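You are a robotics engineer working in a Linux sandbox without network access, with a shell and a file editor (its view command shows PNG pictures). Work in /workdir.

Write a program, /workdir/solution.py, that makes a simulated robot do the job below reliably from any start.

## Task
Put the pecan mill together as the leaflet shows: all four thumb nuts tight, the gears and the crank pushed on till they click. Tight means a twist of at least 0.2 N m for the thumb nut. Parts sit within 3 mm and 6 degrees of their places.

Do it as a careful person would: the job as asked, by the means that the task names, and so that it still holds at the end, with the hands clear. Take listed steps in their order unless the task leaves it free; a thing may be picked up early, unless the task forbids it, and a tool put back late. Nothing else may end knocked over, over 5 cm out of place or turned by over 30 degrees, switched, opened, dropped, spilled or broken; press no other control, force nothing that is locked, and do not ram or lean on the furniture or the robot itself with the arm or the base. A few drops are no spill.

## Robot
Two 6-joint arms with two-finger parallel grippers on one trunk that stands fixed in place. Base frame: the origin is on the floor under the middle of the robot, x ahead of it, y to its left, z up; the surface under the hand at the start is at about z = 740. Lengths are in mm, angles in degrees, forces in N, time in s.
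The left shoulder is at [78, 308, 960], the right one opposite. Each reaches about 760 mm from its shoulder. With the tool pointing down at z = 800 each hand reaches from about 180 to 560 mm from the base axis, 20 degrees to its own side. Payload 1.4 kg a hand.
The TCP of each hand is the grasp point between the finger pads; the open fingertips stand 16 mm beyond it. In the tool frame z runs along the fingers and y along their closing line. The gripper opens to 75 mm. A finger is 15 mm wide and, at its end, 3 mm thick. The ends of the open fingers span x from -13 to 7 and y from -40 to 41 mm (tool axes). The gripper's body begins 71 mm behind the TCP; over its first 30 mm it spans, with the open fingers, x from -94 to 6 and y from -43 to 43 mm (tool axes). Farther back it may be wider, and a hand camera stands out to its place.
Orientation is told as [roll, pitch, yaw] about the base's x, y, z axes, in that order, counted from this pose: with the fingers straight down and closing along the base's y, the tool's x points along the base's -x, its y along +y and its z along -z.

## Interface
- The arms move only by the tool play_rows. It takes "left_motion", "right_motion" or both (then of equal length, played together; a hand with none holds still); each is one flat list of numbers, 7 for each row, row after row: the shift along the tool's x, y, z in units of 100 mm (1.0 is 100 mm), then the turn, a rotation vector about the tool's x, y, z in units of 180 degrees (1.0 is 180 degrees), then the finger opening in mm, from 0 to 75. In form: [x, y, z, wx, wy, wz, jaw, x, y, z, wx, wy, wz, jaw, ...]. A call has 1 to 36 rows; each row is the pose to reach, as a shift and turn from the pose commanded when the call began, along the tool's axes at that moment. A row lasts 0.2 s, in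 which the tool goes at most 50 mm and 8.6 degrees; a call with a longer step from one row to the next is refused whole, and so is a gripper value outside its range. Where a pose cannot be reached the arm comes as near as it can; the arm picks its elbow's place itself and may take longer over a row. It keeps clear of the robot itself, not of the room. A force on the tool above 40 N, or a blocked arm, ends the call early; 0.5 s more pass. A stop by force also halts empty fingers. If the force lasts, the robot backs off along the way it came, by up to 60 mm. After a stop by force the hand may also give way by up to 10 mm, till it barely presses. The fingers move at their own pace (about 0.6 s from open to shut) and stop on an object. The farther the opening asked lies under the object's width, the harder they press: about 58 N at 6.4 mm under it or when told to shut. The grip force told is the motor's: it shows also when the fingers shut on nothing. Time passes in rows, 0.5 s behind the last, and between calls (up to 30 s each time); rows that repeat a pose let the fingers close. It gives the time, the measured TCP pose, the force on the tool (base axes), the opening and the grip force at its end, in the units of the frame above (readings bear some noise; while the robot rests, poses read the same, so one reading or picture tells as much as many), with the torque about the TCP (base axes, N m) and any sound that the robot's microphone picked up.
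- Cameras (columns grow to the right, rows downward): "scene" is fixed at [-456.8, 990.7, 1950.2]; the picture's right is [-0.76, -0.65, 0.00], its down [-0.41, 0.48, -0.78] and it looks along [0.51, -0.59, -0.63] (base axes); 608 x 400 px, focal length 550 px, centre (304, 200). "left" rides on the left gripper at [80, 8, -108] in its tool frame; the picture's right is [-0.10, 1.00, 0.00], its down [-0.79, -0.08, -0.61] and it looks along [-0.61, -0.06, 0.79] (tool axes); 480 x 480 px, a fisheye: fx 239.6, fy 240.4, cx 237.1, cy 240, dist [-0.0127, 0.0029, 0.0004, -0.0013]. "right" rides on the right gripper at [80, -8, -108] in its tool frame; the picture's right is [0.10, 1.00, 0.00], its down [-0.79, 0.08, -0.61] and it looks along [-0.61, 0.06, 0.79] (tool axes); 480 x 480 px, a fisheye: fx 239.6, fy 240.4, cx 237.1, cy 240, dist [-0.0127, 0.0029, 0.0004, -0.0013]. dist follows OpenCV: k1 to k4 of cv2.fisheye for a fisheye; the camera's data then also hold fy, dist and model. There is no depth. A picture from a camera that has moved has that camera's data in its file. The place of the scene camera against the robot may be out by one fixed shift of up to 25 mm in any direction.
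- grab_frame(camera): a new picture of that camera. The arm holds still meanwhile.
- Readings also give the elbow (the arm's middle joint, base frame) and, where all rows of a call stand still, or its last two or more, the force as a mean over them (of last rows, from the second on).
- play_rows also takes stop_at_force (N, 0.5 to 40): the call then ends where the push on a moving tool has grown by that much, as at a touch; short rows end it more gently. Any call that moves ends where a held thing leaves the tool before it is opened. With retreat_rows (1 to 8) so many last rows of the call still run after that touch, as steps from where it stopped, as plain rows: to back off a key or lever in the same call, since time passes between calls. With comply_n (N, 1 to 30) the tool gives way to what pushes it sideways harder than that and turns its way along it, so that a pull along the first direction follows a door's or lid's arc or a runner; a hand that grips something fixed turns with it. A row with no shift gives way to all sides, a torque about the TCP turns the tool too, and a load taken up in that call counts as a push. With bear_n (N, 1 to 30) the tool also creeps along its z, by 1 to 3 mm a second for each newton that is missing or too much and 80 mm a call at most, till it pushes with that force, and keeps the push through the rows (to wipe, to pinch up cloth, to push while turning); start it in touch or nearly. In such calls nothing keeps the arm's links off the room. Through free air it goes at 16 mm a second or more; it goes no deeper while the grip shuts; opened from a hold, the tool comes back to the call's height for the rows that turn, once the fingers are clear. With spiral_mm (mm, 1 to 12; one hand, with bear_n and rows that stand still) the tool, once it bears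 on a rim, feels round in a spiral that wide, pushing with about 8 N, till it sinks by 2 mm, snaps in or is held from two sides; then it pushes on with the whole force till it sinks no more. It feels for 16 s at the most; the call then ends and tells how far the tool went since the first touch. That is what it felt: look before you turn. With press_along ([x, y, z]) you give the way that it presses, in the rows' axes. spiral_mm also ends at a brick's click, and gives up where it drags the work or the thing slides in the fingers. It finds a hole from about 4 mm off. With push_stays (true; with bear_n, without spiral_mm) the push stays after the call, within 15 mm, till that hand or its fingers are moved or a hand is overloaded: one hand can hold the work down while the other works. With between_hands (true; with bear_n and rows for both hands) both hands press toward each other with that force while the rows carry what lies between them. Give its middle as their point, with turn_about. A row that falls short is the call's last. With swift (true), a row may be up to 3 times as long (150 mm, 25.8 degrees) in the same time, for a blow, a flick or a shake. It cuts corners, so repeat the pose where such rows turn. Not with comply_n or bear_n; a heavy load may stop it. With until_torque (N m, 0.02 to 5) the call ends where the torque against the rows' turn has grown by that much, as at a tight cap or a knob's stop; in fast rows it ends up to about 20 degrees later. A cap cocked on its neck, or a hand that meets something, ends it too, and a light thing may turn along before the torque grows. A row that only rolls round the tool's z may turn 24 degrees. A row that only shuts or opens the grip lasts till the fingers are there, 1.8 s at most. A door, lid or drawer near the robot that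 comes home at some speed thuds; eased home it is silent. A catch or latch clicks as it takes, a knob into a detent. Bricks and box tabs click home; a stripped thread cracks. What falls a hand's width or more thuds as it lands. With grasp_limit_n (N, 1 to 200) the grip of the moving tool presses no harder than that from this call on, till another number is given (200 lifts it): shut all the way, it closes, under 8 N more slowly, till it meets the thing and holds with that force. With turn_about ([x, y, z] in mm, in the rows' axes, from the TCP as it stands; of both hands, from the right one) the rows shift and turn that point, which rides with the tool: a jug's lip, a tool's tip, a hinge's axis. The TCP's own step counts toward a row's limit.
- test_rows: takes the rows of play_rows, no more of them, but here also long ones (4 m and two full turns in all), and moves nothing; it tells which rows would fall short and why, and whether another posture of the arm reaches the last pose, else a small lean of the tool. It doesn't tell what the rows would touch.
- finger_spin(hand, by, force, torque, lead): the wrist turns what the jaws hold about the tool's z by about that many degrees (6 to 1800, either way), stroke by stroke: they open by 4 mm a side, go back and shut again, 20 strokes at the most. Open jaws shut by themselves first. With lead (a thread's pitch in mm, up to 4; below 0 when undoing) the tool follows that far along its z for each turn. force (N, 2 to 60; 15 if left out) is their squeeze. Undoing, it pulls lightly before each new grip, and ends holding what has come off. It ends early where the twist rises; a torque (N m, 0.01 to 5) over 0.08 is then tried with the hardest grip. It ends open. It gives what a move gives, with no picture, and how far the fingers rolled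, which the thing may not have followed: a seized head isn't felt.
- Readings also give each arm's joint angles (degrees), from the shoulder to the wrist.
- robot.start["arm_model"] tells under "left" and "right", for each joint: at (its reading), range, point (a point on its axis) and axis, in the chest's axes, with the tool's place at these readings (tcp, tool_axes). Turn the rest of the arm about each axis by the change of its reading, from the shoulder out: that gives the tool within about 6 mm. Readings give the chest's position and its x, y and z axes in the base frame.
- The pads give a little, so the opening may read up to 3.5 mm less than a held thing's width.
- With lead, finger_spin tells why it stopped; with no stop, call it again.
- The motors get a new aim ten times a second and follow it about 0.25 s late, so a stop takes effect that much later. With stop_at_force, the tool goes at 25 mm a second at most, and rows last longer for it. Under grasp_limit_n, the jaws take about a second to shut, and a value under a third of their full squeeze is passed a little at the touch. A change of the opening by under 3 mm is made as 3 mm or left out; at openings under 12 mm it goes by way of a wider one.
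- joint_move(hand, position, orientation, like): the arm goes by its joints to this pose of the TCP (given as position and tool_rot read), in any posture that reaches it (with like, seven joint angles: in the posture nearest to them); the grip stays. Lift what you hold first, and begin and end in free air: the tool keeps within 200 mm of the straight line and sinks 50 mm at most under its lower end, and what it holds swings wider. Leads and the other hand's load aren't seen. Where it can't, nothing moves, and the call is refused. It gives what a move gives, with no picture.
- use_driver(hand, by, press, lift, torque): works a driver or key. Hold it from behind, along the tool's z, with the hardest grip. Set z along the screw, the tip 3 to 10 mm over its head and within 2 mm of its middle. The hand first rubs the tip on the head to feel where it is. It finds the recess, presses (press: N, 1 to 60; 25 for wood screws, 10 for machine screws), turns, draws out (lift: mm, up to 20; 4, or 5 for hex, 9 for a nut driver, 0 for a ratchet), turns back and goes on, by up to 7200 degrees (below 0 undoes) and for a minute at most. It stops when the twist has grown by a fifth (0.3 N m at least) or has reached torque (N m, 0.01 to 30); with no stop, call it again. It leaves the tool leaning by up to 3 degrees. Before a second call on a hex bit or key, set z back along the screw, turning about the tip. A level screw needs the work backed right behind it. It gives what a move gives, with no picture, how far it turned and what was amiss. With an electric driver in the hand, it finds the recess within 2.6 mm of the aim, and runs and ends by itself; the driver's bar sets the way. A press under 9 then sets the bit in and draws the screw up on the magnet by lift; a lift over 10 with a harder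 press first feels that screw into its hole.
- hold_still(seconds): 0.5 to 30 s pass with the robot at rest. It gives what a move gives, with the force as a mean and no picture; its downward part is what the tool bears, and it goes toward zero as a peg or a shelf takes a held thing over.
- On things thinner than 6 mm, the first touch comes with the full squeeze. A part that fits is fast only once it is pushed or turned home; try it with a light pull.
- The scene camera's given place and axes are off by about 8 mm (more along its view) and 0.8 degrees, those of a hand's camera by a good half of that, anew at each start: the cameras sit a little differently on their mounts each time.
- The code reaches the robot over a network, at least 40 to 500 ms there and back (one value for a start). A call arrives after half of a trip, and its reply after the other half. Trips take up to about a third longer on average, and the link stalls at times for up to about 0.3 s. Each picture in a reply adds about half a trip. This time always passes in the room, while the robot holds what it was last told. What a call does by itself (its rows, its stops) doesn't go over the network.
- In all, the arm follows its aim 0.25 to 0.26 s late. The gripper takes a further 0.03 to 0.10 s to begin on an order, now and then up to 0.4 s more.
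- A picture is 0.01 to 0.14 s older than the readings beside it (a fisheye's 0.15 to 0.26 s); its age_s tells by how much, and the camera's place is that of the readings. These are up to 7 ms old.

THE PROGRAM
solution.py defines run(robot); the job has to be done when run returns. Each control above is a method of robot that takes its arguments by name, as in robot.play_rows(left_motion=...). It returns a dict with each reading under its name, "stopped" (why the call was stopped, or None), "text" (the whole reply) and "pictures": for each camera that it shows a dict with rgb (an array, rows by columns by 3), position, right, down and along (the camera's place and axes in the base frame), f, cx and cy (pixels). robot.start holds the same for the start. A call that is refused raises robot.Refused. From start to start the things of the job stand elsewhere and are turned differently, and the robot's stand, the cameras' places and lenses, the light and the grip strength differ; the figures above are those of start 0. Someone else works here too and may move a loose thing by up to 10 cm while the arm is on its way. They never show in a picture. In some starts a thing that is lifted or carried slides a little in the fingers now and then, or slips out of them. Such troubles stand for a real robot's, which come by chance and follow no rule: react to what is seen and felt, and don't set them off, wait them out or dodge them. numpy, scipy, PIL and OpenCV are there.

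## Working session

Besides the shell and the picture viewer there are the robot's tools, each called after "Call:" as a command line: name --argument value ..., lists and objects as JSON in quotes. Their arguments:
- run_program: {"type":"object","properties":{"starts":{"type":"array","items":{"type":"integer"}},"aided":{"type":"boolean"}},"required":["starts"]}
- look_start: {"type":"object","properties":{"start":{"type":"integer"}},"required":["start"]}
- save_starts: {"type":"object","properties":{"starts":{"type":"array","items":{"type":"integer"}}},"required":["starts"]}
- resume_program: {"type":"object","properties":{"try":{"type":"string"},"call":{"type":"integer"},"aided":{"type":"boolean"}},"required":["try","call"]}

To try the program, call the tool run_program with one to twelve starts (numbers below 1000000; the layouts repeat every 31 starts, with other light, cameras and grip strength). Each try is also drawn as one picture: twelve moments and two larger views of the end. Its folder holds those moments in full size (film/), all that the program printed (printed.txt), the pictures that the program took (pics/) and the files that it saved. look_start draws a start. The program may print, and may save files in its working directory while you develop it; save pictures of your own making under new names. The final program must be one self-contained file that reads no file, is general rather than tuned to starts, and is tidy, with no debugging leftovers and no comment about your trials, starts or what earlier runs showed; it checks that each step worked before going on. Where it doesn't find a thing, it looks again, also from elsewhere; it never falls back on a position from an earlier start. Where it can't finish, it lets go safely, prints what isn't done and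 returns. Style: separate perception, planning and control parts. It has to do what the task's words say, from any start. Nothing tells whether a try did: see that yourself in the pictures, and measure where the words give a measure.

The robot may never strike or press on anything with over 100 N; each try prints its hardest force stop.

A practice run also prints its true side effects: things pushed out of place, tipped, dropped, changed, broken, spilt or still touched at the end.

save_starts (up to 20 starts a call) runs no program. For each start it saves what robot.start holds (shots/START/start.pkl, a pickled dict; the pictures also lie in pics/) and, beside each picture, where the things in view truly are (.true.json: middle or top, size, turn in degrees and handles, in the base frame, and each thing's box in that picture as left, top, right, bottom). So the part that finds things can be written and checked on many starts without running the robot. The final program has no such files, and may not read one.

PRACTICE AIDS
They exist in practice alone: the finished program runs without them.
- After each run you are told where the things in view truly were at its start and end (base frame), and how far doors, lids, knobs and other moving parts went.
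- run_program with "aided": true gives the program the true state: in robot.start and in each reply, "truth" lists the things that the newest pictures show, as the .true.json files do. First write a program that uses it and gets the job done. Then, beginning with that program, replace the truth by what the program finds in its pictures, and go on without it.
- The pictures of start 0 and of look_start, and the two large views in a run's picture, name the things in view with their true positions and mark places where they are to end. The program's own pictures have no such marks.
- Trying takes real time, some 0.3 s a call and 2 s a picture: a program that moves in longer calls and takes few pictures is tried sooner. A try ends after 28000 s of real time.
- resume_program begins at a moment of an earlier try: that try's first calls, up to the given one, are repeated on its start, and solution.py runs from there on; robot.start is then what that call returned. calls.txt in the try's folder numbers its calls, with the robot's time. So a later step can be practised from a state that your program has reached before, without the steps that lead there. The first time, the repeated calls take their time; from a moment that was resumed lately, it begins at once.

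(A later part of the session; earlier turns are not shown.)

```bash
cd /workdir; cat src/52_transfer* src/70_job*
```

```text
# ---------------------------------------------------------------- planning: taking parts to their seats

Pick = namedtuple("Pick", "cost arm grip part place jaw")  # place: the part's, turned as the grip wants it
Put = namedtuple("Put", "cost hold place taker")  # taker: the other hand's pick, or None if the part is laid down
NO_PUT = Put(np.inf, None, None, None)
PICK_SLACK, SEAT_SLACK = 14, 5  # by how much the fingers open beyond a part's width
BRACE_JAW = 18
USUAL_PUSH = 22.0  # N, to click a gear on


def before(seat, mill):
    """The robot and the mill, as it is when a seat's turn comes."""
    earlier = LEAFLET[:LEAFLET.index(seat)] if seat in LEAFLET else []
    return [(ROBOT, np.eye(4)), (FRAME, mill)] + [(other.kind.shape, mill @ other.place) for other in earlier]


def grip_strains(arm, grips, places, ways, slack, obstacles, wanted=True, least=1.0):
    """For each grip on a part and each place of the part, the strain of the way that goes with them."""
    strains = np.full((len(grips), len(places)), np.inf)
    tools, widths, _ = map(np.array, zip(*grips))
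    for width in set(widths):
        some = np.flatnonzero((widths == width) & wanted)
        poses = (places @ tools[some, None]).reshape(-1, 4, 4)
        found = np.full(len(poses), np.inf)
        reached = np.flatnonzero(leeway(arm.joints(poses)) > 0) if len(some) else []
        if len(reached):
            found[reached] = strain(arm, ways(poses[reached]), min(OPEN, width + slack), obstacles, least)
        strains[some] = found.reshape(len(some), len(places))
    return strains


def bench_strains(arm, grips, places, obstacles, wanted=True, least=1.0, slack=PICK_SLACK):
    def ways(tools):
        return np.concatenate([backed(tools, (0, 15, 35, 55)), shifted(tools, [40 * Z])], axis=1)

    return grip_strains(arm, grips, places, ways, slack, obstacles, wanted, least)


def bracing(push):
    """The force with which a hand holds the mill against a push."""
    return -push * np.clip(0.8 - 11.2 / np.linalg.norm(push), 0, 0.4) - 14 * Z


def braces(arm, mill, other, poses):
    """The poses at which a hand can hold the seated hopper, their strains, and their room from the other arm as it pushes at some poses.

    The robot keeps the arms' aims apart, which lie far beyond the hands then.
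    """
    def bulk(one, joints):
        return np.concatenate([carried(one.tool(joints), hand_balls(BRACE_JAW)[-26::2]), arm_balls(one.side, joints)], axis=1)

    def room(a, b):
        gaps = cdist(a.reshape(-1, 4)[:, :3], b.reshape(-1, 4)[:, :3]) - a.reshape(-1, 4)[:, 3:] - b.reshape(-1, 4)[:, 3]
        return gaps.reshape(a.shape[:2] + b.shape[:2]).min(axis=(1, 3))

    places, push = mill @ HOPPER_SEAT.place @ HOPPER.turns, USUAL_PUSH * mill[:3, 1]
    strains = bench_strains(arm, HOPPER.grips, places, before(HOPPER_SEAT, mill))
    tools = (places @ np.array([grip.tool for grip in HOPPER.grips])[:, None])[np.isfinite(strains)]
    holding, pushing = arm.joints(tools), other.joints(poses)
    aims = strained(arm.side, holding, bracing(push)), strained(other.side, pushing, push)
    rooms = np.minimum(room(bulk(arm, holding), bulk(other, pushing)) - 10, room(bulk(arm, aims[0]), bulk(other, aims[1])))
    return tools, strains[np.isfinite(strains)] + np.maximum(10 - leeway(aims[0]), 0) / 5, rooms


def plan_braces(arm, mill, other, tool):
    """Poses, in the mill's axes, at which a hand can steady the mill; first those far from the other arm."""
    tools, strains, rooms = braces(arm, mill, other, tool[None])
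    return [inv(mill) @ tools[k] for k in np.argsort(strains - np.minimum(rooms[:, 0], 90) / 12) if rooms[k, 0] > -15]


def seat_strains(arm, grips, seat, mill, obstacles, wanted=True, least=1.0):
    steps = np.vstack([np.outer((0, 0.15, 0.3, 0.65), seat.lead * seat.out), seat.hover]) @ mill[:3, :3].T

    def ways(tools):
        return np.concatenate([shifted(tools, steps), backed(tools, (20, 50))], axis=1)

    strains = grip_strains(arm, grips, mill @ seat.stops, ways, SEAT_SLACK, obstacles, wanted, least)
    if seat in PRESS_SEATS:
        tools = (mill @ seat.stops @ np.array([grip.tool for grip in grips])[:, None])[np.isfinite(strains)]
        room = braces(Arm(-arm.side, arm.mount), mill, arm, tools)[2].max(axis=0, initial=-30)
        strains[np.isfinite(strains)] += np.maximum(55 - room, 0) / 12
    return strains


def grip_costs(kind):
    return np.array([grip.cost for grip in kind.grips])


def seat_costs(arms, seat, mill, obstacles):
    """For each arm and each grip, what it takes to bring a part into its seat."""
    return np.array([seat_strains(arm, seat.kind.grips, seat, mill, obstacles, seat.serving).min(axis=1)
                     for arm in arms]) + grip_costs(seat.kind)


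def onward_costs(arms, seat, bench, *without):
    """The costs of seating a part as the bench is now, but for some loose parts."""
    costs = seat_costs(arms, seat, bench.mill, bench.obstacles(*without))
    for arm, spurned in bench.spurned:
        costs[arms.index(arm), [grip is spurned for grip in seat.kind.grips]] += 5
    return costs


def picks(arms, part, obstacles, onward=None):
    """The ways to pick a part up, the best first, given what each arm's grips cost from there on."""
    kind, found = part.kind, []
    places = part.place @ kind.turns
    tools = places @ np.array([grip.tool for grip in kind.grips])[:, None]
    shunned = sum(4 * (np.add(*gap(tool, tools)) < 22) for tool in part.tried)
    for arm, costs in zip(arms, [grip_costs(kind)] * len(arms) if onward is None else onward):
        strains = bench_strains(arm, kind.grips, places, obstacles, np.isfinite(costs)) + costs[:, None] + shunned
        found += [Pick(row.min(), arm, grip, part, places[row.argmin()], min(OPEN, grip.width + PICK_SLACK))
                  for grip, row in zip(kind.grips, strains) if row.min() < np.inf]
    return sorted(found, key=lambda pick: pick.cost)


def headroom(kind, place, tool, jaw):
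    """How far open fingers can sink from a pose before they touch a lying part or the bench; None if that is far."""
    drops = np.arange(-3, 12.5, 0.5)
    floor = apply(place, kind.shape.corners)[:, 2].min()
    free = clearance(carried(shifted(tool[None], np.outer(drops, -Z))[0], hand_balls(jaw)), [(kind.shape, place)], floor=floor)
    return drops[np.argmax(free < 0.2)] if free[0] > 0.2 > free.min() else None


def skewed_picks(arms, part, obstacles):
    """Picks for a part that no hand can meet squarely: the fingers come askew and turn it as they shut."""
    kind, found = part.kind, []
    around = obstacles + [(kind.shape, part.place)]
    for angle in range(12, kind.skew_limit + 1, 12):
        skews = np.array([shift(z=8) @ spin(axis, angle) @ shift(z=-8) for axis in circle(1, 0, 12)[:-1, [0, 2, 1]]])
        for grip in kind.grips:
            places = (part.place @ kind.turns[:, None] @ grip.tool @ skews @ inv(grip.tool)).reshape(-1, 4, 4)
            for arm in arms:
                row = bench_strains(arm, [grip], places, around, slack=PICK_SLACK + 0.6 * angle)[0] + grip.cost + angle / 8
                if row.min() < np.inf:
                    found.append(Pick(row.min(), arm, grip, part, places[row.argmin()], min(OPEN, grip.width + PICK_SLACK + 0.6 * angle)))
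        if len(found) > 3:
            break
    return sorted(found, key=lambda pick: pick.cost)


def any_picks(arms, part, obstacles):
    return some_of(picks(arms, part, obstacles) or skewed_picks(arms, part, obstacles))


def some_of(holds, count=24):
    """The best holds and an even choice of the others."""
    return holds[:count // 3] + holds[count // 3::len(holds) // (count - count // 3) + 1]


def resting_places(part, room, near):
    """Free places for a part to lie in, spot by spot, from a point outward. One that has tumbled may lie as it did."""
    kind = part.kind
    rests = [rest for rest in kind.rests if apply(rest.place, kind.shape.corners)[:, 2].min() < 10]
    rests += [rest for rest in kind.tumbles if rest.place[2, :3] @ part.place[2, :3] > 0.95]
    turned = np.array([spin(Z, yaw) @ rest.place for rest in rests for yaw in np.arange(0, max(rest.period, 1), 20)])
    outlines = carried(turned, kind.balls[::3])[..., :2]
    spots, rooms = CELLS[::3, ::3].reshape(-1, 2), room[::3, ::3].ravel()
    order = np.argsort(np.linalg.norm(spots - near, axis=1) - 2 * np.minimum(rooms, kind.shape.radius + 35))
    spots = spots[order[rooms[order] > 20]]
    while len(spots):
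        spot, free = spots[0], room[cell_of(outlines + spots[0])].min(axis=1) > 16
        spots = spots[np.linalg.norm(spots - spot, axis=1) > 45 * free.any()]
        if free.any():
            yield shift(*spot, TABLE) @ turned[free]


def plan_rest(arms, holds, onward, room, near, obstacles, least=1.0):
    """The best of some holds and a place to lay the part down in, from where there are many ways to take it on."""
    best, kind = NO_PUT, holds[0].part.kind
    for count, places in enumerate(resting_places(holds[0].part, room, near)):
        alike = (places[:, None] @ kind.turns).reshape(-1, 4, 4)
        there = np.full((len(holds), len(alike)), np.inf)
        for arm in arms:
            own = [k for k, hold in enumerate(holds) if hold.arm is arm]
            if own:
                there[own] = bench_strains(arm, [holds[k].grip for k in own], alike, obstacles, least=least)
        there += np.array([hold.cost for hold in holds])[:, None]
        reached = np.isfinite(there).any(axis=0).reshape(len(places), -1).any(axis=1).repeat(len(kind.turns))
        if reached.any():
            on = np.vstack([bench_strains(arm, kind.grips, alike[reached], obstacles, np.isfinite(costs)) + costs[:, None]
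                            for arm, costs in zip(arms, onward)]).reshape(len(arms) * len(kind.grips), -1, len(kind.turns))
            costs = there[:, reached] - 0.5 * np.logaddexp.reduce(-2 * on, axis=(0, 2)).repeat(len(kind.turns))
            k, place = np.unravel_index(costs.argmin(), costs.shape)
            if costs[k, place] < best.cost:
                best = Put(costs[k, place], holds[k], alike[reached][place], None)
        if best.cost < 3 + count or count > 24:
            break
    return best


def offering_poses(arm):
    """Poses of a hand that holds a part out to the other one, above the mill."""
    tools = np.array([pose((x, y * arm.side, 1070), turn(Z, -yaw * arm.side) @ turn(Y, pitch) @ turn(Z, roll))
                      for x in (360, 440) for y in (-40, 40) for yaw in (0, 30, 60, 90)
                      for pitch in (70, 95, 120, 145) for roll in range(0, 360, 20)])
    return tools[leeway(arm.joints(tools)) > 8]


def finger_sweep(tool, width, jaw):
    """A hand's balls as it holds a part at a pose, and as it comes or goes with its fingers open."""
    return np.array([carried(tool, hand_balls(width)), *carried(backed(tool[None], (0, 25, 55))[0], hand_balls(jaw))])


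def plan_meeting(arms, kind, hold, onward, obstacles):
    """A place in the air where the other hand can take a held part with a grip that takes it on."""
    giver, taker = arms if hold.arm is arms[0] else arms[::-1]
    costs = onward[arms.index(taker)]
    ways = [(costs[k], kind.grips[k], turn_) for k in some_of([k for k in np.argsort(costs) if costs[k] < np.inf])
            for turn_ in kind.turns[::len(kind.turns) // 12 or 1]]
    giving = np.vstack(finger_sweep(hold.grip.tool, hold.grip.width, min(OPEN, hold.grip.width + 8)))
    offers, options = offering_poses(giver), []
    for cost, grip, turn_ in ways:
        jaw = min(OPEN, grip.width + PICK_SLACK)
        room = clearance(finger_sweep(turn_ @ grip.tool, grip.width, jaw), [(Balls(giving), np.eye(4))], floor=-np.inf).min()
        if room > 5:
            places = offers @ inv(hold.grip.tool) @ turn_
            free = leeway(taker.joints(backed(places @ grip.tool, (0, 55)))).min(axis=1)
            options += [(cost + 12 / room + 20 / free[k], offers[k], grip, places[k], jaw) for k in np.argsort(-free)[:4] if free[k] > 6]
    for cost, offer, grip, place, jaw in sorted(options, key=lambda option: option[0])[:40]:
        body = arm_body(giver.side, giver.joints(offer), offer, hand_balls(OPEN)[-26:], 10)
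        strains = (strain(giver, backed(offer[None], (0, 50)), OPEN, obstacles, 10)
                   + strain(taker, backed((place @ grip.tool)[None], (0, 25, 55)), jaw, obstacles + [body], 10))
        if strains[0] < np.inf:
            place_ = offer @ inv(hold.grip.tool)
            return Put(hold.cost + cost + strains[0], hold, place_, Pick(cost, taker, grip, Part(kind, place_), place, jaw))
    return NO_PUT


def relay_costs(arms, part, onward, obstacles):
    """For each arm and some of a part's grips, what it takes to hand the part over to a grip that takes it on."""
    kind, costs = part.kind, np.full(np.shape(onward), np.inf)
    for side, arm in enumerate(arms):
        for k in some_of(list(np.argsort(grip_costs(kind))), 15):
            costs[side, k] = plan_meeting(arms, kind, Pick(0, arm, kind.grips[k], part, None, 0), onward, obstacles).cost
    return costs


def plan_regrasp(arms, bench, holds, onward, obstacles, least=1.0):
    """How to come from one of some holds to a grip that takes a part on: by way of the bench, or from hand to hand."""
    part = holds[0].part
    kind, near = part.kind, (part.place[:2, 3] + (380, 0)) / 2
    room = bench.room([part], kind is not BOX and BOX_SEAT not in bench.seated and footprint((LANE, bench.mill)))
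    for relayed in (False, True):
        costs = relay_costs(arms, part, onward, obstacles) if relayed else onward
        best = NO_PUT if kind in ROLLERS else plan_rest(arms, holds, costs, room, near, obstacles, least)
        for hold in some_of(holds, 9):
            if best.cost > 9 + 9 * relayed:
                best = min(best, plan_meeting(arms, kind, hold, costs, obstacles), key=lambda put: put.cost)
        if best.hold:
            return best
    return plan_rest(arms, holds, np.minimum(onward, 20 + grip_costs(kind)), room, near, obstacles, least)


def plan_fetch(arms, bench, seat):
    """The pick that starts a part on its way to a seat, straight if that can be; None if there is none."""
    parts = [part for part in bench.loose if part.kind is seat.kind]
    onward = onward_costs(arms, seat, bench, *parts)
    for clutter in (bench.clutter, []) if onward.min() < np.inf else ():
        straight = [pick for part in parts for pick in picks(arms, part, bench.obstacles(part) + clutter, onward)[:1]]
        if straight:
            return min(straight, key=lambda pick: pick.cost)
        for part in parts:
            holds = any_picks(arms, part, bench.obstacles(part) + clutter)
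            put = plan_regrasp(arms, bench, holds, onward, bench.obstacles(part) + clutter) if holds else NO_PUT
            if put.hold and (put.taker or sum(gap(put.place, put.hold.place)) > 30):
                return put.hold
    return None


def find_blocker(arms, bench, seat):
    """A loose part without which the next one could be picked up and seated."""
    parts = [part for part in bench.loose if part.kind is seat.kind]
    spots = [part.place for part in parts] + [bench.mill @ shift(*seat.out * seat.lead) @ seat.place]
    for other in sorted(bench.loose, key=lambda other: min(gap(other.place, spot)[0] for spot in spots))[:len(parts) + 5]:
        if (seat_costs(arms, seat, bench.mill, bench.obstacles(other, *parts)).min() < np.inf
                and any(any_picks(arms, part, bench.obstacles(other, part)) for part in parts if part is not other)):
            return other
    return None


Rake = namedtuple("Rake", "cost arm tool step")
RAKE_HOVER = 10


def summit(shape, place):
    """A spot on the top of a lying thing: near its middle, and rather toward the middle of the bench."""
    offsets = np.mgrid[-60:61:2, -60:61:2, 0:1].reshape(3, -1).T
    spots = np.r_[apply(place, shape.centre)[:2], apply(place, shape.corners)[:, 2].max()] + offsets
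    ratings = np.linalg.norm(offsets, axis=1) + 0.8 * np.linalg.norm(spots[:, :2] - (420, 0), axis=1)
    return spots[np.argmin(ratings + 99 * (shape.depth(apply(inv(place), spots - 4 * Z)) > 0))]


def plan_rake(arms, bench, part):
    """A stroke of a shut hand that, pressing on a part's top, draws it to where it can be picked up; or None."""
    shape, obstacles = part.kind.shape, bench.obstacles(part)
    tools = np.array([pose(summit(shape, part.place), turn(Z, yaw)) @ shift(7, 0, 2) @ spin(Y, 90 + slope) @ spin(Z, roll) @ shift(z=-15.5)
                      for yaw in range(0, 360, 15) for slope in (22, 28, 36, 45, 55) for roll in range(0, 360, 90)])
    room, rakes = bench.room([part]), []
    for step in (length * turn(Z, angle) @ X for angle in range(0, 360, 30) for length in (45, 75)):
        lane = room[footprint((shape, part.place), (shape, shift(*step) @ part.place))].min()
        ways = shifted(tools, [0 * Z, step / 2, step, step + 30 * Z])
        ways = np.concatenate([backed(shift(z=RAKE_HOVER) @ tools, (55, 0)), ways], axis=1)
        for arm in arms:
            costs = strain(arm, ways, 0, obstacles) + tools[:, :3, 2] @ (2 * unit(step) - 3 * Z) + 12 / (lane + 4)
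            rakes.append(Rake(costs.min(), arm, tools[costs.argmin()], step))
    rakes = [rake for rake in sorted(rakes, key=lambda rake: rake.cost) if rake.cost < np.inf]
    for plan in (picks, any_picks):
        for rake in rakes[:12]:
            if plan(arms, Part(part.kind, shift(*0.7 * rake.step) @ part.place), obstacles):
                return rake
    return next(iter(rakes), None)


def best_stop(hold, seat, bench):
    """The place in its seat, in the mill's axes, that a part is brought to the most easily as it is held; or None."""
    if not seat.serves(hold.meant) or gap(hold.meant.tool, hold.grip.tool)[1] > 15 and seat in PRESS_SEATS:
        return None
    strains = seat_strains(hold.arm, [hold.grip], seat, bench.mill, bench.obstacles(), least=-2.5)[0]
    hanging = 1 - seat.stops[:, 2, 1] if seat.kind is CRANK else 0
    return seat.stops[np.argmin(strains + hanging)] if strains.min() < np.inf else None


Sweep = namedtuple("Sweep", "rating arm tools entry")  # the hand comes down from above one of the poses
SWEEP_STEP, SWEEP_JAW, SWEEP_HOVER = 7.5, 34, 30


def plan_sweep(arms, seat, mill, obstacles):
    """The hand and its poses, in the mill's axes, for the best clockwise stroke on a nut that has come down."""
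    best = Sweep(-np.inf, None, None, 0)
    turns = np.array([spin(Z, -angle) for angle in np.arange(0, 450, SWEEP_STEP)])
    for grip in [g for g in pinches((0, 0, 11), Y, 26, ((0, 0, 8.5),)) if g.tool[2, 2] < -0.7]:
        tools = seat.place @ turns @ grip.tool
        for arm in arms:
            strains, entries = [strain(arm, shifted(mill @ tools, np.outer(heights, Z)), SWEEP_JAW, obstacles, least)
                                for heights, least in (((0, 8), 2.0), ((18, SWEEP_HOVER), 0.0))]
            smooth, run = abs(np.diff(arm.joints(mill @ tools), axis=0, prepend=0)).max(axis=1) < 4 * SWEEP_STEP, 0
            for k in range(len(tools)):
                run = (run * smooth[k] + 1) * np.isfinite(strains[k])
                length = min(run, 12)
                first = k + 1 - (run + length) // 2
                chosen = slice(first, first + length)
                if length > 3 and entries[chosen].min() < np.inf:
                    rating = np.log(length - 2) - 0.9 * np.arccos(-grip.tool[2, 2]) - 0.1 * strains[chosen].mean()
                    if rating > best.rating:
                        best = Sweep(rating, arm, tools[chosen], entries[chosen].argmin())
    return best
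# ---------------------------------------------------------------- the job

def recover(shop, troubles):
    """Brings the hands and what is known of the bench in order again after a step has gone wrong in some ways."""
    spots, bench, trouble = [], shop.bench, troubles[-1]
    if isinstance(trouble, PartAstray):
        bench.loose = [part for part in bench.loose if part is not trouble.part]
        spots.append(trouble.part.place[:3, 3])
    for hand in shop.hands:
        if hand.hold and hand.width < EMPTY:
            spots.append(hand.tool[:3, 3])
            hand.hold = None
        if not hand.hold and abs(hand.goal - PARK).max() > 5:
            if hand.jaw == 0:
                hand.grip(hand.width + 12)
            hand.withdraw(30)
    if isinstance(trouble, MillAstray):
        ways = shop.locate_mill([]).place @ SPINS[::12]  # seated parts hide what tells its front from its back
        bench.mill = ways[gap(bench.mill, ways)[1].argmin()]
    hand = holder(shop)
    if hand and (hand.hold.lost or not has_hold(hand, hand.hold.grip.width) or len(troubles) % 3 == 0):
        put_back(shop, hand)
    elif spots and shop.lacking():
        shop.search(spots)
    if isinstance(trouble, OutOfReach) or isinstance(trouble, Awkward) and sum(isinstance(t, Awkward) for t in troubles) % 2 == 0:
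        bench.shunned.append(bench.mill)
        stand_mill(shop)


def attempt(shop, step, *arguments):
    """Does a step, and tries again when it goes wrong."""
    troubles = []
    for hand in shop.hands:
        hand.bumps.clear()
    while len(troubles) < 12:
        try:
            if troubles and shop.bench:
                recover(shop, troubles)
            return step(shop, *arguments)
        except Trouble as trouble:
            troubles.append(trouble)
            print(f"Trying again: {trouble}.")
            log("TROUBLE", trouble, trace=True)  #D
    raise troubles[-1]


def steps():
    """The job's steps in the leaflet's order, each with what it is called."""
    yield "finding the parts", Shop.survey
    yield "standing the frame within reach", stand_mill
    for seat in LEAFLET:
        yield f"putting the {seat.kind.name} in", put_in, BOX_START if seat is BOX_SEAT else seat
        if seat is BOX_SEAT:
            yield "sliding the catch box home", slide_box_home
        if seat in NUT_SEATS:
            yield "tightening the thumb nut", screw_down, seat


def clear_away(shop):
    """Lays down what is still held, and takes the hands out of the way."""
    if holder(shop):
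        put_back(shop, holder(shop))
    for hand in shop.hands:
        shop.park(hand)


def run(robot):
    shop, left = Shop(robot), list(steps())
    shop, left = dev_begin(robot, shop, left)  #D
    try:
        while left:
            dev_step(shop, left)  #D
            if dev_attempt(shop, left): continue  #D
            attempt(shop, *left[0][1:])
            left.pop(0)
    except Trouble as trouble:
        print(f"Giving up: {trouble}. Not done: {'; '.join(step[0] for step in left)}.")
    try:
        attempt(shop, clear_away)
    except Trouble as trouble:
        print(f"The hands are not clear: {trouble}.")
    if not left:
        print("The mill is put together.")
    dev_end(shop)  #D
```

```bash
cd /workdir; cat src/64_handling* src/62_shop*
```

```text
# ---------------------------------------------------------------- control: picking up, laying down, handing over

EMPTY = 0.6  # fingers that shut farther hold nothing
SURE = 0.78  # the match at which a part counts as seen where it is expected


def has_hold(hand, width):
    return max(EMPTY, width - 5.5) < hand.width < width + 3.5


def check_hold(hand, view):
    """Measures how a part sits in the fingers. True if it has slid in them; trouble if there is no telling how."""
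    hold = hand.hold
    if hand.width < EMPTY:
        raise Trouble(f"the {hold.kind.name} is no longer in the {hand.name} hand")
    tool, match, slid = sight_held(view, hold.kind, hold.taken, hold.doubt, [0.75, *hold.matches][-1])
    log("  held", round(match, 2), "SLID" * slid, pose_step(inv(hold.taken) @ tool), "w", hand.width)  #D
    if slid or match < 0.5: note(view, f"held {match:.2f}", (hold.kind.shape, inv(tool @ hand.arm.mount), [view.hand]))  #D
    hold.matches.append(match)
    unlike = match < max(0.24, 0.55 * max(hold.matches)) * 0.75 ** hold.part.put_back
    may_lean = slid and hold.kind.small and len(hold.matches) > 1 and hold.part.put_back < 3
    hold.lost = unlike or may_lean or not has_hold(hand, hold.grip.width)
    if hold.lost:
        raise Trouble(f"the {hold.kind.name} sits askew in the {hand.name} hand")
    hold.grip = hold.grip._replace(tool=tool)
    if slid:
        hold.taken, hold.doubt = tool, 2.0
    return slid


def close_in(shop, pick, doubt, sure, screens=()):
    """Brings the open fingers up to a part, looking twice on the way. Gives the pose at which they are to shut."""
    hand, part, planned = shop.hand(pick.arm), pick.part, pick.part.place
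    relative = inv(planned) @ pick.place @ pick.grip.tool
    approach, things = -55 * (planned @ relative)[:3, 2], shop.bench.things(part) + list(screens)
    shop.go(hand, shift(*approach) @ planned @ relative, pick.jaw)
    for last in (False, True):
        view = hand.look()
        seen, match = sight_part(view, part.kind, part.place, things, doubt + shop.calibration.doubt(view, part.place))
        log("  see", part.kind.name, round(match, 2), pose_step(inv(part.place) @ seen))  #D
        if match < (0.8 * sure if last else sure):
            raise PartAstray(part)
        part.place = grounded(part.kind, seen)
        if part in shop.bench.loose and gap(planned, seen)[0] > 12:
            raise Trouble(f"the {part.kind.name} lies a little elsewhere")
        if not last:
            hand.glide(shift(*0.27 * approach) @ seen @ relative, pace=8)
    return seen @ relative


def feel_down(shop, pick, tool, relative):
    """Lowers the open fingers round a small part till they touch it or the bench, and gives the pose at which they are to shut.

    A picture tells in which direction the part lies, and the touch how far off. The touch may shift the part.
    """
    hand, kind, place, jaw = shop.hand(pick.arm), pick.part.kind, tool @ inv(relative), pick.grip.width + 10
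    room, ray = headroom(kind, tool @ inv(pick.grip.tool), tool, jaw), unit((place - hand.tool @ hand.arm.mount)[:3, 3])
    if room is None:
        return tool
    hand.arrive(shift(z=8 - room) @ tool, -4 * Z, 1.5)
    hand.glide(shift(z=-5 - room) @ tool, pace=1.5, force=-1.2 * Z, jaw=jaw)
    higher = (hand.tool - tool)[2, 3] + room + 0.5
    log("  touch", room, round(higher, 1), (hand.tool - tool)[:2, 3], ray)  #D
    place = shift(*higher * ray[:2] * ray[2] / (ray[2] ** 2 + 0.12), higher) @ place
    hand.glide(shift(z=7) @ hand.tool, pace=3)
    seen, match = sight_part(hand.look(), kind, place, shop.bench.things(pick.part), bench_doubt(place, 4, 0.4, 2, 1))
    log("  see again", round(match, 2), (seen - place)[:3, 3])  #D
    tool = (seen if match > 0.7 else place) @ relative
    hand.arrive(tool, -5 * Z, 1.2)
    return tool


def seize(hand, pick, tool):
    """Shuts the fingers on a part if they have come round it. Gives by how much they miss their pose."""
    if gap(hand.tool, tool)[0] > 2.5:
        hand.glide(tool, pace=3)
    if gap(hand.tool, tool)[0] > 2.5 and not pick.part.kind.small:
        hand.arrive(tool, 8 * tool[:3, 2], 1.5)
    if np.all(abs(pose_step(inv(tool) @ hand.tool)[:3]) < (5, 7, 9)):
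        there = hand.tool
        hand.grip(0)
        if hand.width > pick.grip.width + 3.5:  # the fingertips have met something wider beyond the spot
            log("  too wide", hand.width)  #D
            hand.grip(pick.jaw)
            hand.glide(there @ shift(z=-4), pace=2)
            there, tool = hand.tool, tool @ shift(z=-2)
            hand.grip(0)
        log("  shut", pose_step(inv(tool) @ there), "w", hand.width)  #D
        if has_hold(hand, pick.grip.width):
            return pose_step(inv(tool) @ there)
    log("  missed", pose_step(inv(tool) @ hand.tool))  #D
    hand.grip(pick.jaw)
    hand.withdraw(55)
    raise Trouble(f"the fingers have missed the {pick.part.kind.name}")


def take(shop, pick):
    """Picks a part up from the bench."""
    log("take", pick.part.kind.name, pick.part.place[:3, 3].round(), pick.arm.side, "cost", round(pick.cost, 1), "jaw", pick.jaw, "z", (pick.place @ pick.grip.tool)[:3, 2])  #D
    hand, part = shop.call(pick.arm), pick.part
    relative, doubted = inv(part.place) @ pick.place @ pick.grip.tool, sum(gap(tool, part.place)[0] < 70 for tool in part.tried)
    part.tried.append(pick.place @ pick.grip.tool)
    tool = close_in(shop, pick, part.doubt, SURE * 0.85 ** min(doubted, 2))
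    if part.kind.small:
        tool = feel_down(shop, pick, tool, relative)
    hand.hold = Hold(hand.arm, part, pick.grip, seize(hand, pick, tool))
    shop.bench.loose.remove(part)
    shop.bench.handled.add(part.kind)
    hand.glide(shift(z=40) @ hand.arm.tool(hand.goal), pace=6)
    check_hold(hand, hand.look())
    part.tried.pop()
    return hand


def let_go(hand, slack=SEAT_SLACK + 2):
    """Opens the fingers where they are, without a jerk."""
    width, hand.hold = max(hand.hold.grip.width, hand.width), None
    hand.relax()
    hand.grip(min(OPEN, width + slack))


def lay_down(shop, hand, place):
    log("lay", hand.hold.kind.name, place[:3, 3].round())  #D
    hold = hand.hold
    shop.go(hand, shift(z=40) @ place @ hold.grip.tool)
    if check_hold(hand, hand.look()):
        raise Trouble(f"the {hold.kind.name} has slid in the fingers")
    hand.glide(shift(z=4) @ place @ hold.grip.tool)
    hand.glide(shift(z=-1) @ place @ hold.grip.tool, pace=1.5, force=-1.2 * Z)
    log("  down", pose_step(inv(place) @ hand.tool @ inv(hold.grip.tool)))  #D
    let_go(hand, PICK_SLACK)
    hold.part.place = place
    shop.bench.loose.append(hold.part)
    hand.withdraw(55)


def hand_over(shop, giver, put):
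    log("hand over", giver.hold.kind.name, "to grip", put.taker.grip.width)  #D
    shop.go(giver, put.place @ giver.hold.grip.tool)
    if check_hold(giver, giver.look()):
        raise Trouble(f"the {giver.hold.kind.name} has slid in the fingers")
    taker, offered = shop.other(giver), Part(giver.hold.kind, giver.tool @ inv(giver.hold.grip.tool))
    pick = put.taker._replace(part=offered, place=offered.place @ inv(put.place) @ put.taker.place)
    tool = close_in(shop, pick, spread(3, 3, 3, 2, 2, 2), 0.55, [(hand_shape(round(giver.width)), giver.tool)])
    taker.hold = Hold(taker.arm, giver.hold.part, pick.grip, seize(taker, pick, tool))
    taker.hold.doubt = 2.0
    taker.relax()
    let_go(giver, 8)
    giver.withdraw()
    shop.park(giver)
    check_hold(taker, taker.look())


def holder(shop):
    return next((hand for hand in shop.hands if hand.hold), None)


def set_aside(shop, hand, mill, kept_free):
    """Lays a held part down where it is out of the way."""
    put = plan_aside(shop.arms, shop.bench, [hand.hold], mill, kept_free, -1.0)
    if not put.hold:
        raise Trouble(f"there is no room for the {hand.hold.kind.name}")
    lay_down(shop, hand, put.place)


def put_back(shop, hand):
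    """Lays a part down by touch, however it sits in the fingers: where it was if that can be. Then it is looked for."""
    hold, bench = hand.hold, shop.bench
    log("put back", hold.kind.name)  #D
    hold.grip, hold.lost = hold.meant, True
    homes = hold.part.place @ hold.kind.turns
    strains = bench_strains(hand.arm, [hold.grip], homes, bench.obstacles(), least=-3.0)[0]
    home = homes[strains.argmin()]
    if strains.min() == np.inf or not has_hold(hand, hold.grip.width):
        put = plan_aside(shop.arms, bench, [hold], bench.mill, footprint((LANE, bench.mill)), -3.0)
        if not put.hold and strains.min() == np.inf:
            raise Trouble(f"there is no room for the {hold.kind.name}")
        home = put.place if put.hold else home
    shop.go(hand, shift(z=45) @ home @ hold.grip.tool)
    for height in range(36, -10, -9):
        hand.glide(tool := shift(z=height) @ home @ hold.grip.tool, pace=3)
        if (hand.tool - tool)[2, 3] > 8:
            break
    let_go(hand, PICK_SLACK + 6)
    hand.withdraw(55)
    shop.search([home[:3, 3]])
    for part in bench.loose:
        if part.kind is hold.kind:
            part.put_back = hold.part.put_back + 1


def move_aside(shop, part, mill, kept_free):
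    """Moves a loose part out of the way, if a hand can. The mill is to stand at a place."""
    for clutter in (shop.bench.clutter, []):
        holds = any_picks(shop.arms, part, shop.bench.obstacles(part) + clutter)
        put = plan_aside(shop.arms, shop.bench, holds, mill, kept_free) if holds else NO_PUT
        if put.hold:
            set_aside(shop, take(shop, put.hold), mill, kept_free)
            return True
    return False


def regrasp(shop, hand, seat):
    bench = shop.bench
    bench.spurned.append((hand.arm, hand.hold.meant))
    onward = onward_costs(shop.arms, seat, bench)
    for clutter in (bench.clutter, []):
        put = plan_regrasp(shop.arms, bench, [hand.hold], onward, bench.obstacles() + clutter, -1.0)
        if put.hold:
            return hand_over(shop, hand, put) if put.taker else lay_down(shop, hand, put.place)
    raise Trouble(f"the {seat.kind.name} cannot be taken anew")


def rake_in(shop, part):
    """Draws a part that no hand can take over the bench, with shut fingers on its top. False if that cannot be either."""
    rake = plan_rake(shop.arms, shop.bench, part)
    if rake:
        log("rake", part.kind.name, part.place[:3, 3].round(), rake.arm.side, round(rake.cost, 1), rake.step, "z", rake.tool[:3, 2])  #D
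        hand, grip = shop.call(rake.arm), Grip(inv(part.place) @ shift(z=RAKE_HOVER) @ rake.tool, 0, 0)
        above = close_in(shop, Pick(0, rake.arm, grip, part, part.place, 0), part.doubt, SURE)
        hand.arrive(above, -6 * Z, 2)
        tool = shift(z=-RAKE_HOVER) @ above
        hand.glide(tool, pace=2)
        hand.lean(tool, -2.2 * Z)
        hand.glide(shift(*rake.step) @ tool, pace=2, force=-2.2 * Z + unit(rake.step))
        log("  raked", (hand.tool - tool)[:3, 3])  #D
        hand.glide(shift(*rake.step + 30 * Z) @ tool)
        hand.withdraw(30)
        shop.bench.loose.remove(part)
        shop.search([part.place[:3, 3] + 0.7 * rake.step])
    return bool(rake)


def make_way(shop, seat):
    """Does something about a part that no hand can bring to its seat."""
    bench = shop.bench
    parts = [part for part in bench.loose if part.kind is seat.kind]
    if seat_costs(shop.arms, seat, bench.mill, bench.obstacles(*bench.loose))[:, seat.kind.handy | (seat.kind is CRANK)].min() == np.inf:
        raise OutOfReach(f"no hand reaches the {seat.kind.name}'s place")
    blocker = find_blocker(shop.arms, bench, seat)
    near = [(Shape([barrel(110, (0, 1))]), upright(part.place)) for part in parts]
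    kept_free = np.any([footprint(thing) for thing in near + [(LANE, bench.mill)]], axis=0)
    part = parts[shop.chance.integers(len(parts))]
    if blocker and move_aside(shop, blocker, bench.mill, kept_free):
        return
    if any_picks(shop.arms, part, bench.obstacles(part)):
        raise OutOfReach(f"no hand can bring the {seat.kind.name} to its place")
    if not rake_in(shop, part):
        raise PartAstray(part)


def fetch(shop, seat):
    """Gets a part into a hand with a grip that can seat it. Gives the hand, and the part's place in the mill's axes."""
    bench, regrasps = shop.bench, 0
    for _ in range(12):
        hand = holder(shop)
        if hand and hand.hold.kind is not seat.kind:
            set_aside(shop, hand, bench.mill, footprint((LANE, bench.mill)))
        elif hand:
            stop = best_stop(hand.hold, seat, bench)
            if stop is not None:
                return hand, stop
            if (regrasps := regrasps + 1) > 3:
                break
            regrasp(shop, hand, seat)
        elif not any(part.kind is seat.kind for part in bench.loose):
            shop.search([])
            if not any(part.kind is seat.kind for part in bench.loose):
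                raise Trouble(f"the {seat.kind.name} is not to be found")
        elif pick := plan_fetch(shop.arms, bench, seat):
            take(shop, pick)
        else:
            make_way(shop, seat)
    raise OutOfReach(f"no good grip on the {seat.kind.name} is to be had")
# ---------------------------------------------------------------- control: getting about and looking round

UNKNOWN = [(ROBOT, np.eye(4)), (Shape([box((-500, 1500), (-900, 900), (700, OVERHEAD - 30))]), np.eye(4))]
SLIM = 4.0  # the opening at which the fingers hide the least


class Shop:
    """Both hands, and what they know of the bench."""

    def __init__(self, robot):
        self.link = Link(robot)
        self.hands = [Hand(self.link, name) for name in SIDES]
        self.arms = [hand.arm for hand in self.hands]
        self.calibration, self.bench, self.chance = Calibration(self.arms), None, np.random.default_rng(0)

    def hand(self, arm):
        return self.hands[self.arms.index(arm)]

    def other(self, hand):
        return self.hands[hand is self.hands[0]]

    def lacking(self):
        return self.bench.lacking(*[hand.hold for hand in self.hands if hand.hold])

    @staticmethod
    def balls(hand, jaw=None):
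        """Balls round a hand and what it holds, in tool axes; also with the fingers at another opening."""
        narrow, wide = sorted((round(hand.width), round(hand.width if jaw is None else jaw)))
        held = [carried(inv(hand.hold.grip.tool), hand.hold.kind.balls)] if hand.hold else []
        return np.vstack([hand_balls(wide), hand_balls(narrow)[:60 * (wide > narrow + 8):3], *held])

    def body(self, hand):
        return arm_body(hand.side, hand.joints, hand.tool, self.balls(hand))

    def go(self, hand, goal, jaw=None):
        """Takes a hand round all that is known to a pose or to joint angles. If it meets something, it backs off."""
        if hand.jaw == 0 and not hand.hold:
            hand.release(hand.width + 12)
        start, goal = hand.goal, hand.arm.joints(goal) if goal.ndim == 2 else goal
        obstacles = (self.bench.obstacles() if self.bench else UNKNOWN) + [self.body(self.other(hand))]
        for clutter in (self.bench.clutter if self.bench else [], []) if leeway(goal) > -2 else ():
            way, lack = route(hand.arm, start, goal, self.balls(hand, jaw), obstacles + clutter, hand.bumps, self.chance, bool(hand.hold))
            if lack > 15: log("  route lacks", round(lack), way is not None and len(way), bool(clutter))  #D
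            if way is not None:
                try:
                    return hand.travel(way, jaw, max(35 - lack, 14))
                except Stopped as stop:
                    if "left the tool" not in str(stop):
                        hand.retrace([start, *way])
                    raise
        raise NoWay(f"the {hand.name} hand finds no way")

    def park(self, hand):
        if abs(hand.goal - PARK).max() > 5:
            self.go(hand, PARK)

    def call(self, arm):
        """The hand of an arm, with the other one out of its way."""
        hand = self.hand(arm)
        self.park(self.other(hand))
        return hand

    def vantages(self, hand, spot, outlook, screens):
        """Joint positions, well clear of all that is known, at which a hand sees a spot past some screens."""
        choices = lookouts(hand.arm, spot, outlook)
        tools, obstacles = hand.arm.tool(choices), self.bench.obstacles() + self.bench.clutter
        obstacles += [self.body(other) for other in self.hands if other.hold]
        clear = np.isfinite(strain(hand.arm, tools[:, None], OPEN, obstacles, 4.0))
        clear &= clearance(carried(tools, hand_balls(OPEN)), obstacles) > 25
        for shape, place in screens:
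            target = apply(inv(place), [spot])
            if shape.depth(target)[0] > 5 and shape.radius > 50:
                clear[clear] = [not shape.hides(target, eye, 4.0)[0] for eye in (inv(place) @ tools[clear] @ hand.arm.mount)[:, :3, 3]]
        return choices[clear]

    def gaze(self, hand, spot, count, outlook=GAZE):
        """Up to so many pictures of a spot, one after the other, from unlike sides."""
        if self.bench:
            choices = self.vantages(hand, spot, outlook, self.bench.things() if spot[2] < TABLE + 140 else [])
        else:
            choices = lookouts(hand.arm, spot, outlook._replace(lowest=OVERHEAD))
        for joints in spread_out(choices, [*SURVEY, *hand.lookouts[-9:]], min(count, len(choices))):
            hand.lookouts.append(joints)
            try:
                self.go(self.call(hand.arm), joints, SLIM)
            except (Stopped, NoWay):
                continue
            yield hand.look()

    def gaze_near(self, spot, count, outlook=GAZE):
        """Pictures of a spot by the free hand that is nearer to it, and by the other if these are too few."""
        hands = sorted((hand for hand in self.hands if not hand.hold), key=lambda hand: -hand.side * spot[1])
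        return islice((view for hand in hands for view in self.gaze(hand, spot, count, outlook)), count)

    def overview(self):
        views = []
        for hand in self.hands:
            if not hand.hold:
                for joints in SURVEY:
                    self.go(self.call(hand.arm), joints, SLIM)
                    views.append(hand.look())
        return views

    def fit_mounts(self, start):
        """Finds how the cameras sit on the hands."""
        views = []
        for hand in self.hands:
            own = [View(start["pictures"][hand.name], hand.arm, hand.width)]
            hand.travel([PARK], OPEN)
            own.append(hand.look())
            hand.arm.mount = inv(max((fit_mount(view) for view in own), key=lambda fit: fit.score).place)
            views += own
        return views

    def locate_mill(self, views):
        """Finds the frame from closer pictures of where some pictures show red, or of where it was. These are added to them."""
        for count in (4, 7):
            spot = spot_mill(views)[0] if views else self.bench.mill[:3, 3]
            target = spot + (TOP if self.bench else 90) * Z
            close = [view for hand in self.hands if not hand.hold for view in self.gaze(hand, target, count)]
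            views += close
            mill = find_mill(close, spot, self.calibration) if close else None
            if mill:
                return mill
        raise Trouble("the mill's frame is not to be found")

    def survey(self):
        """Finds the frame, the parts and the free room on the bench."""
        views = self.fit_mounts(self.link.robot.start) + self.overview()
        mill = self.locate_mill(views)
        finds, doubtful = take_stock(views, KIT, Bench(mill.place), self.calibration)
        places = settle(finds, self.calibration)
        self.bench = Bench(mill.place)
        for find, place in zip(finds, places):
            self.bench.add(find.kind, place)
        log("stock", self.bench.mill[:2, 3], round(yaw_of(self.bench.mill)), "lacking", [k.name for k in self.lacking()], [a.errors for a in self.arms])  #D
        self.chart(views)
        if self.lacking():
            self.search(doubtful, views)
            self.chart(views)

    def chart(self, views):
        self.bench.chart(bare_share(views, self.bench.things() + [(CHEST, np.eye(4))]) > 0.5)

    def search(self, spots, views=None):
        """Looks for the lacking parts: at some spots, and then wherever the pictures show the least."""
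        views, around = ([], spots[0] if spots else None) if views is None else (views, None)
        for attempt in range(4):
            if attempt == 2 and around is not None or not (spots or views):
                views, around = views + self.overview(), None
            for spot in spots[:2]:
                views += self.gaze_near(np.r_[spot[:2], TABLE + 10], 3, CLOSE if attempt else GAZE)
            for spot in list(least_seen(views, self.bench, 2, around)) if attempt or around is None else ():
                views += self.gaze_near(spot, 3)
            finds, spots = take_stock(views, self.lacking(), self.bench, self.calibration, around)
            for find in finds:
                self.bench.add(find.kind, self.inspect(find) if find.kind.tumbles and find.kind in self.bench.handled else find.place)
            log("search", attempt, len(views), [(f.kind.name, f.place[:3, 3].round(), round(f.score, 2)) for f in finds], "doubtful", np.round(spots))  #D
            if not self.lacking():
                return

    def inspect(self, find):
        """The place of a found part by pictures from close by and low down, which tell better how it lies."""
        spot = apply(find.place, find.kind.shape.centre)
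        views = list(self.gaze_near(spot, 4, SIDELONG))
        views += self.gaze_near(spot, 5 - len(views), CLOSE._replace(distances=(170, 220)))
        finds = take_stock(views, {find.kind: 1}, self.bench, self.calibration, spot, 70)[0] if len(views) > 2 else []
        log("  inspect", len(views), [(f.place[:3, 3], f.place[:3, 2] * 10, round(f.score, 2)) for f in [find, *finds]], true_all(self, find.kind))  #D
        for view in views[:3]: note(view, "inspect", ((finds or [find])[0].kind.shape, inv(view.camera) @ (finds or [find])[0].place, [view.hand]))  #D
        return (finds or [find])[0].place

    def look_at_mill(self, hand, view, sideways=3.0, yaw=1.0):
        """The mill's place as a hand sees it from where it is, which is what counts for that hand's next moves."""
        held = [(hand.hold.kind.shape, hand.tool @ inv(hand.hold.grip.tool))] if hand.hold else []
        mill, match = sight_mill(view, self.bench, self.calibration, held, sideways, yaw)
        log("  mill", hand.name, round(match, 2), pose_step(inv(self.bench.mill) @ mill))  #D
        if match < 0.4:
            raise MillAstray("the mill is not where it was")
        far, wide = gap(upright(mill), self.bench.mill)
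        if far > 6 or wide > 2.5:
            self.bench.mill = upright(mill)
        return mill
```

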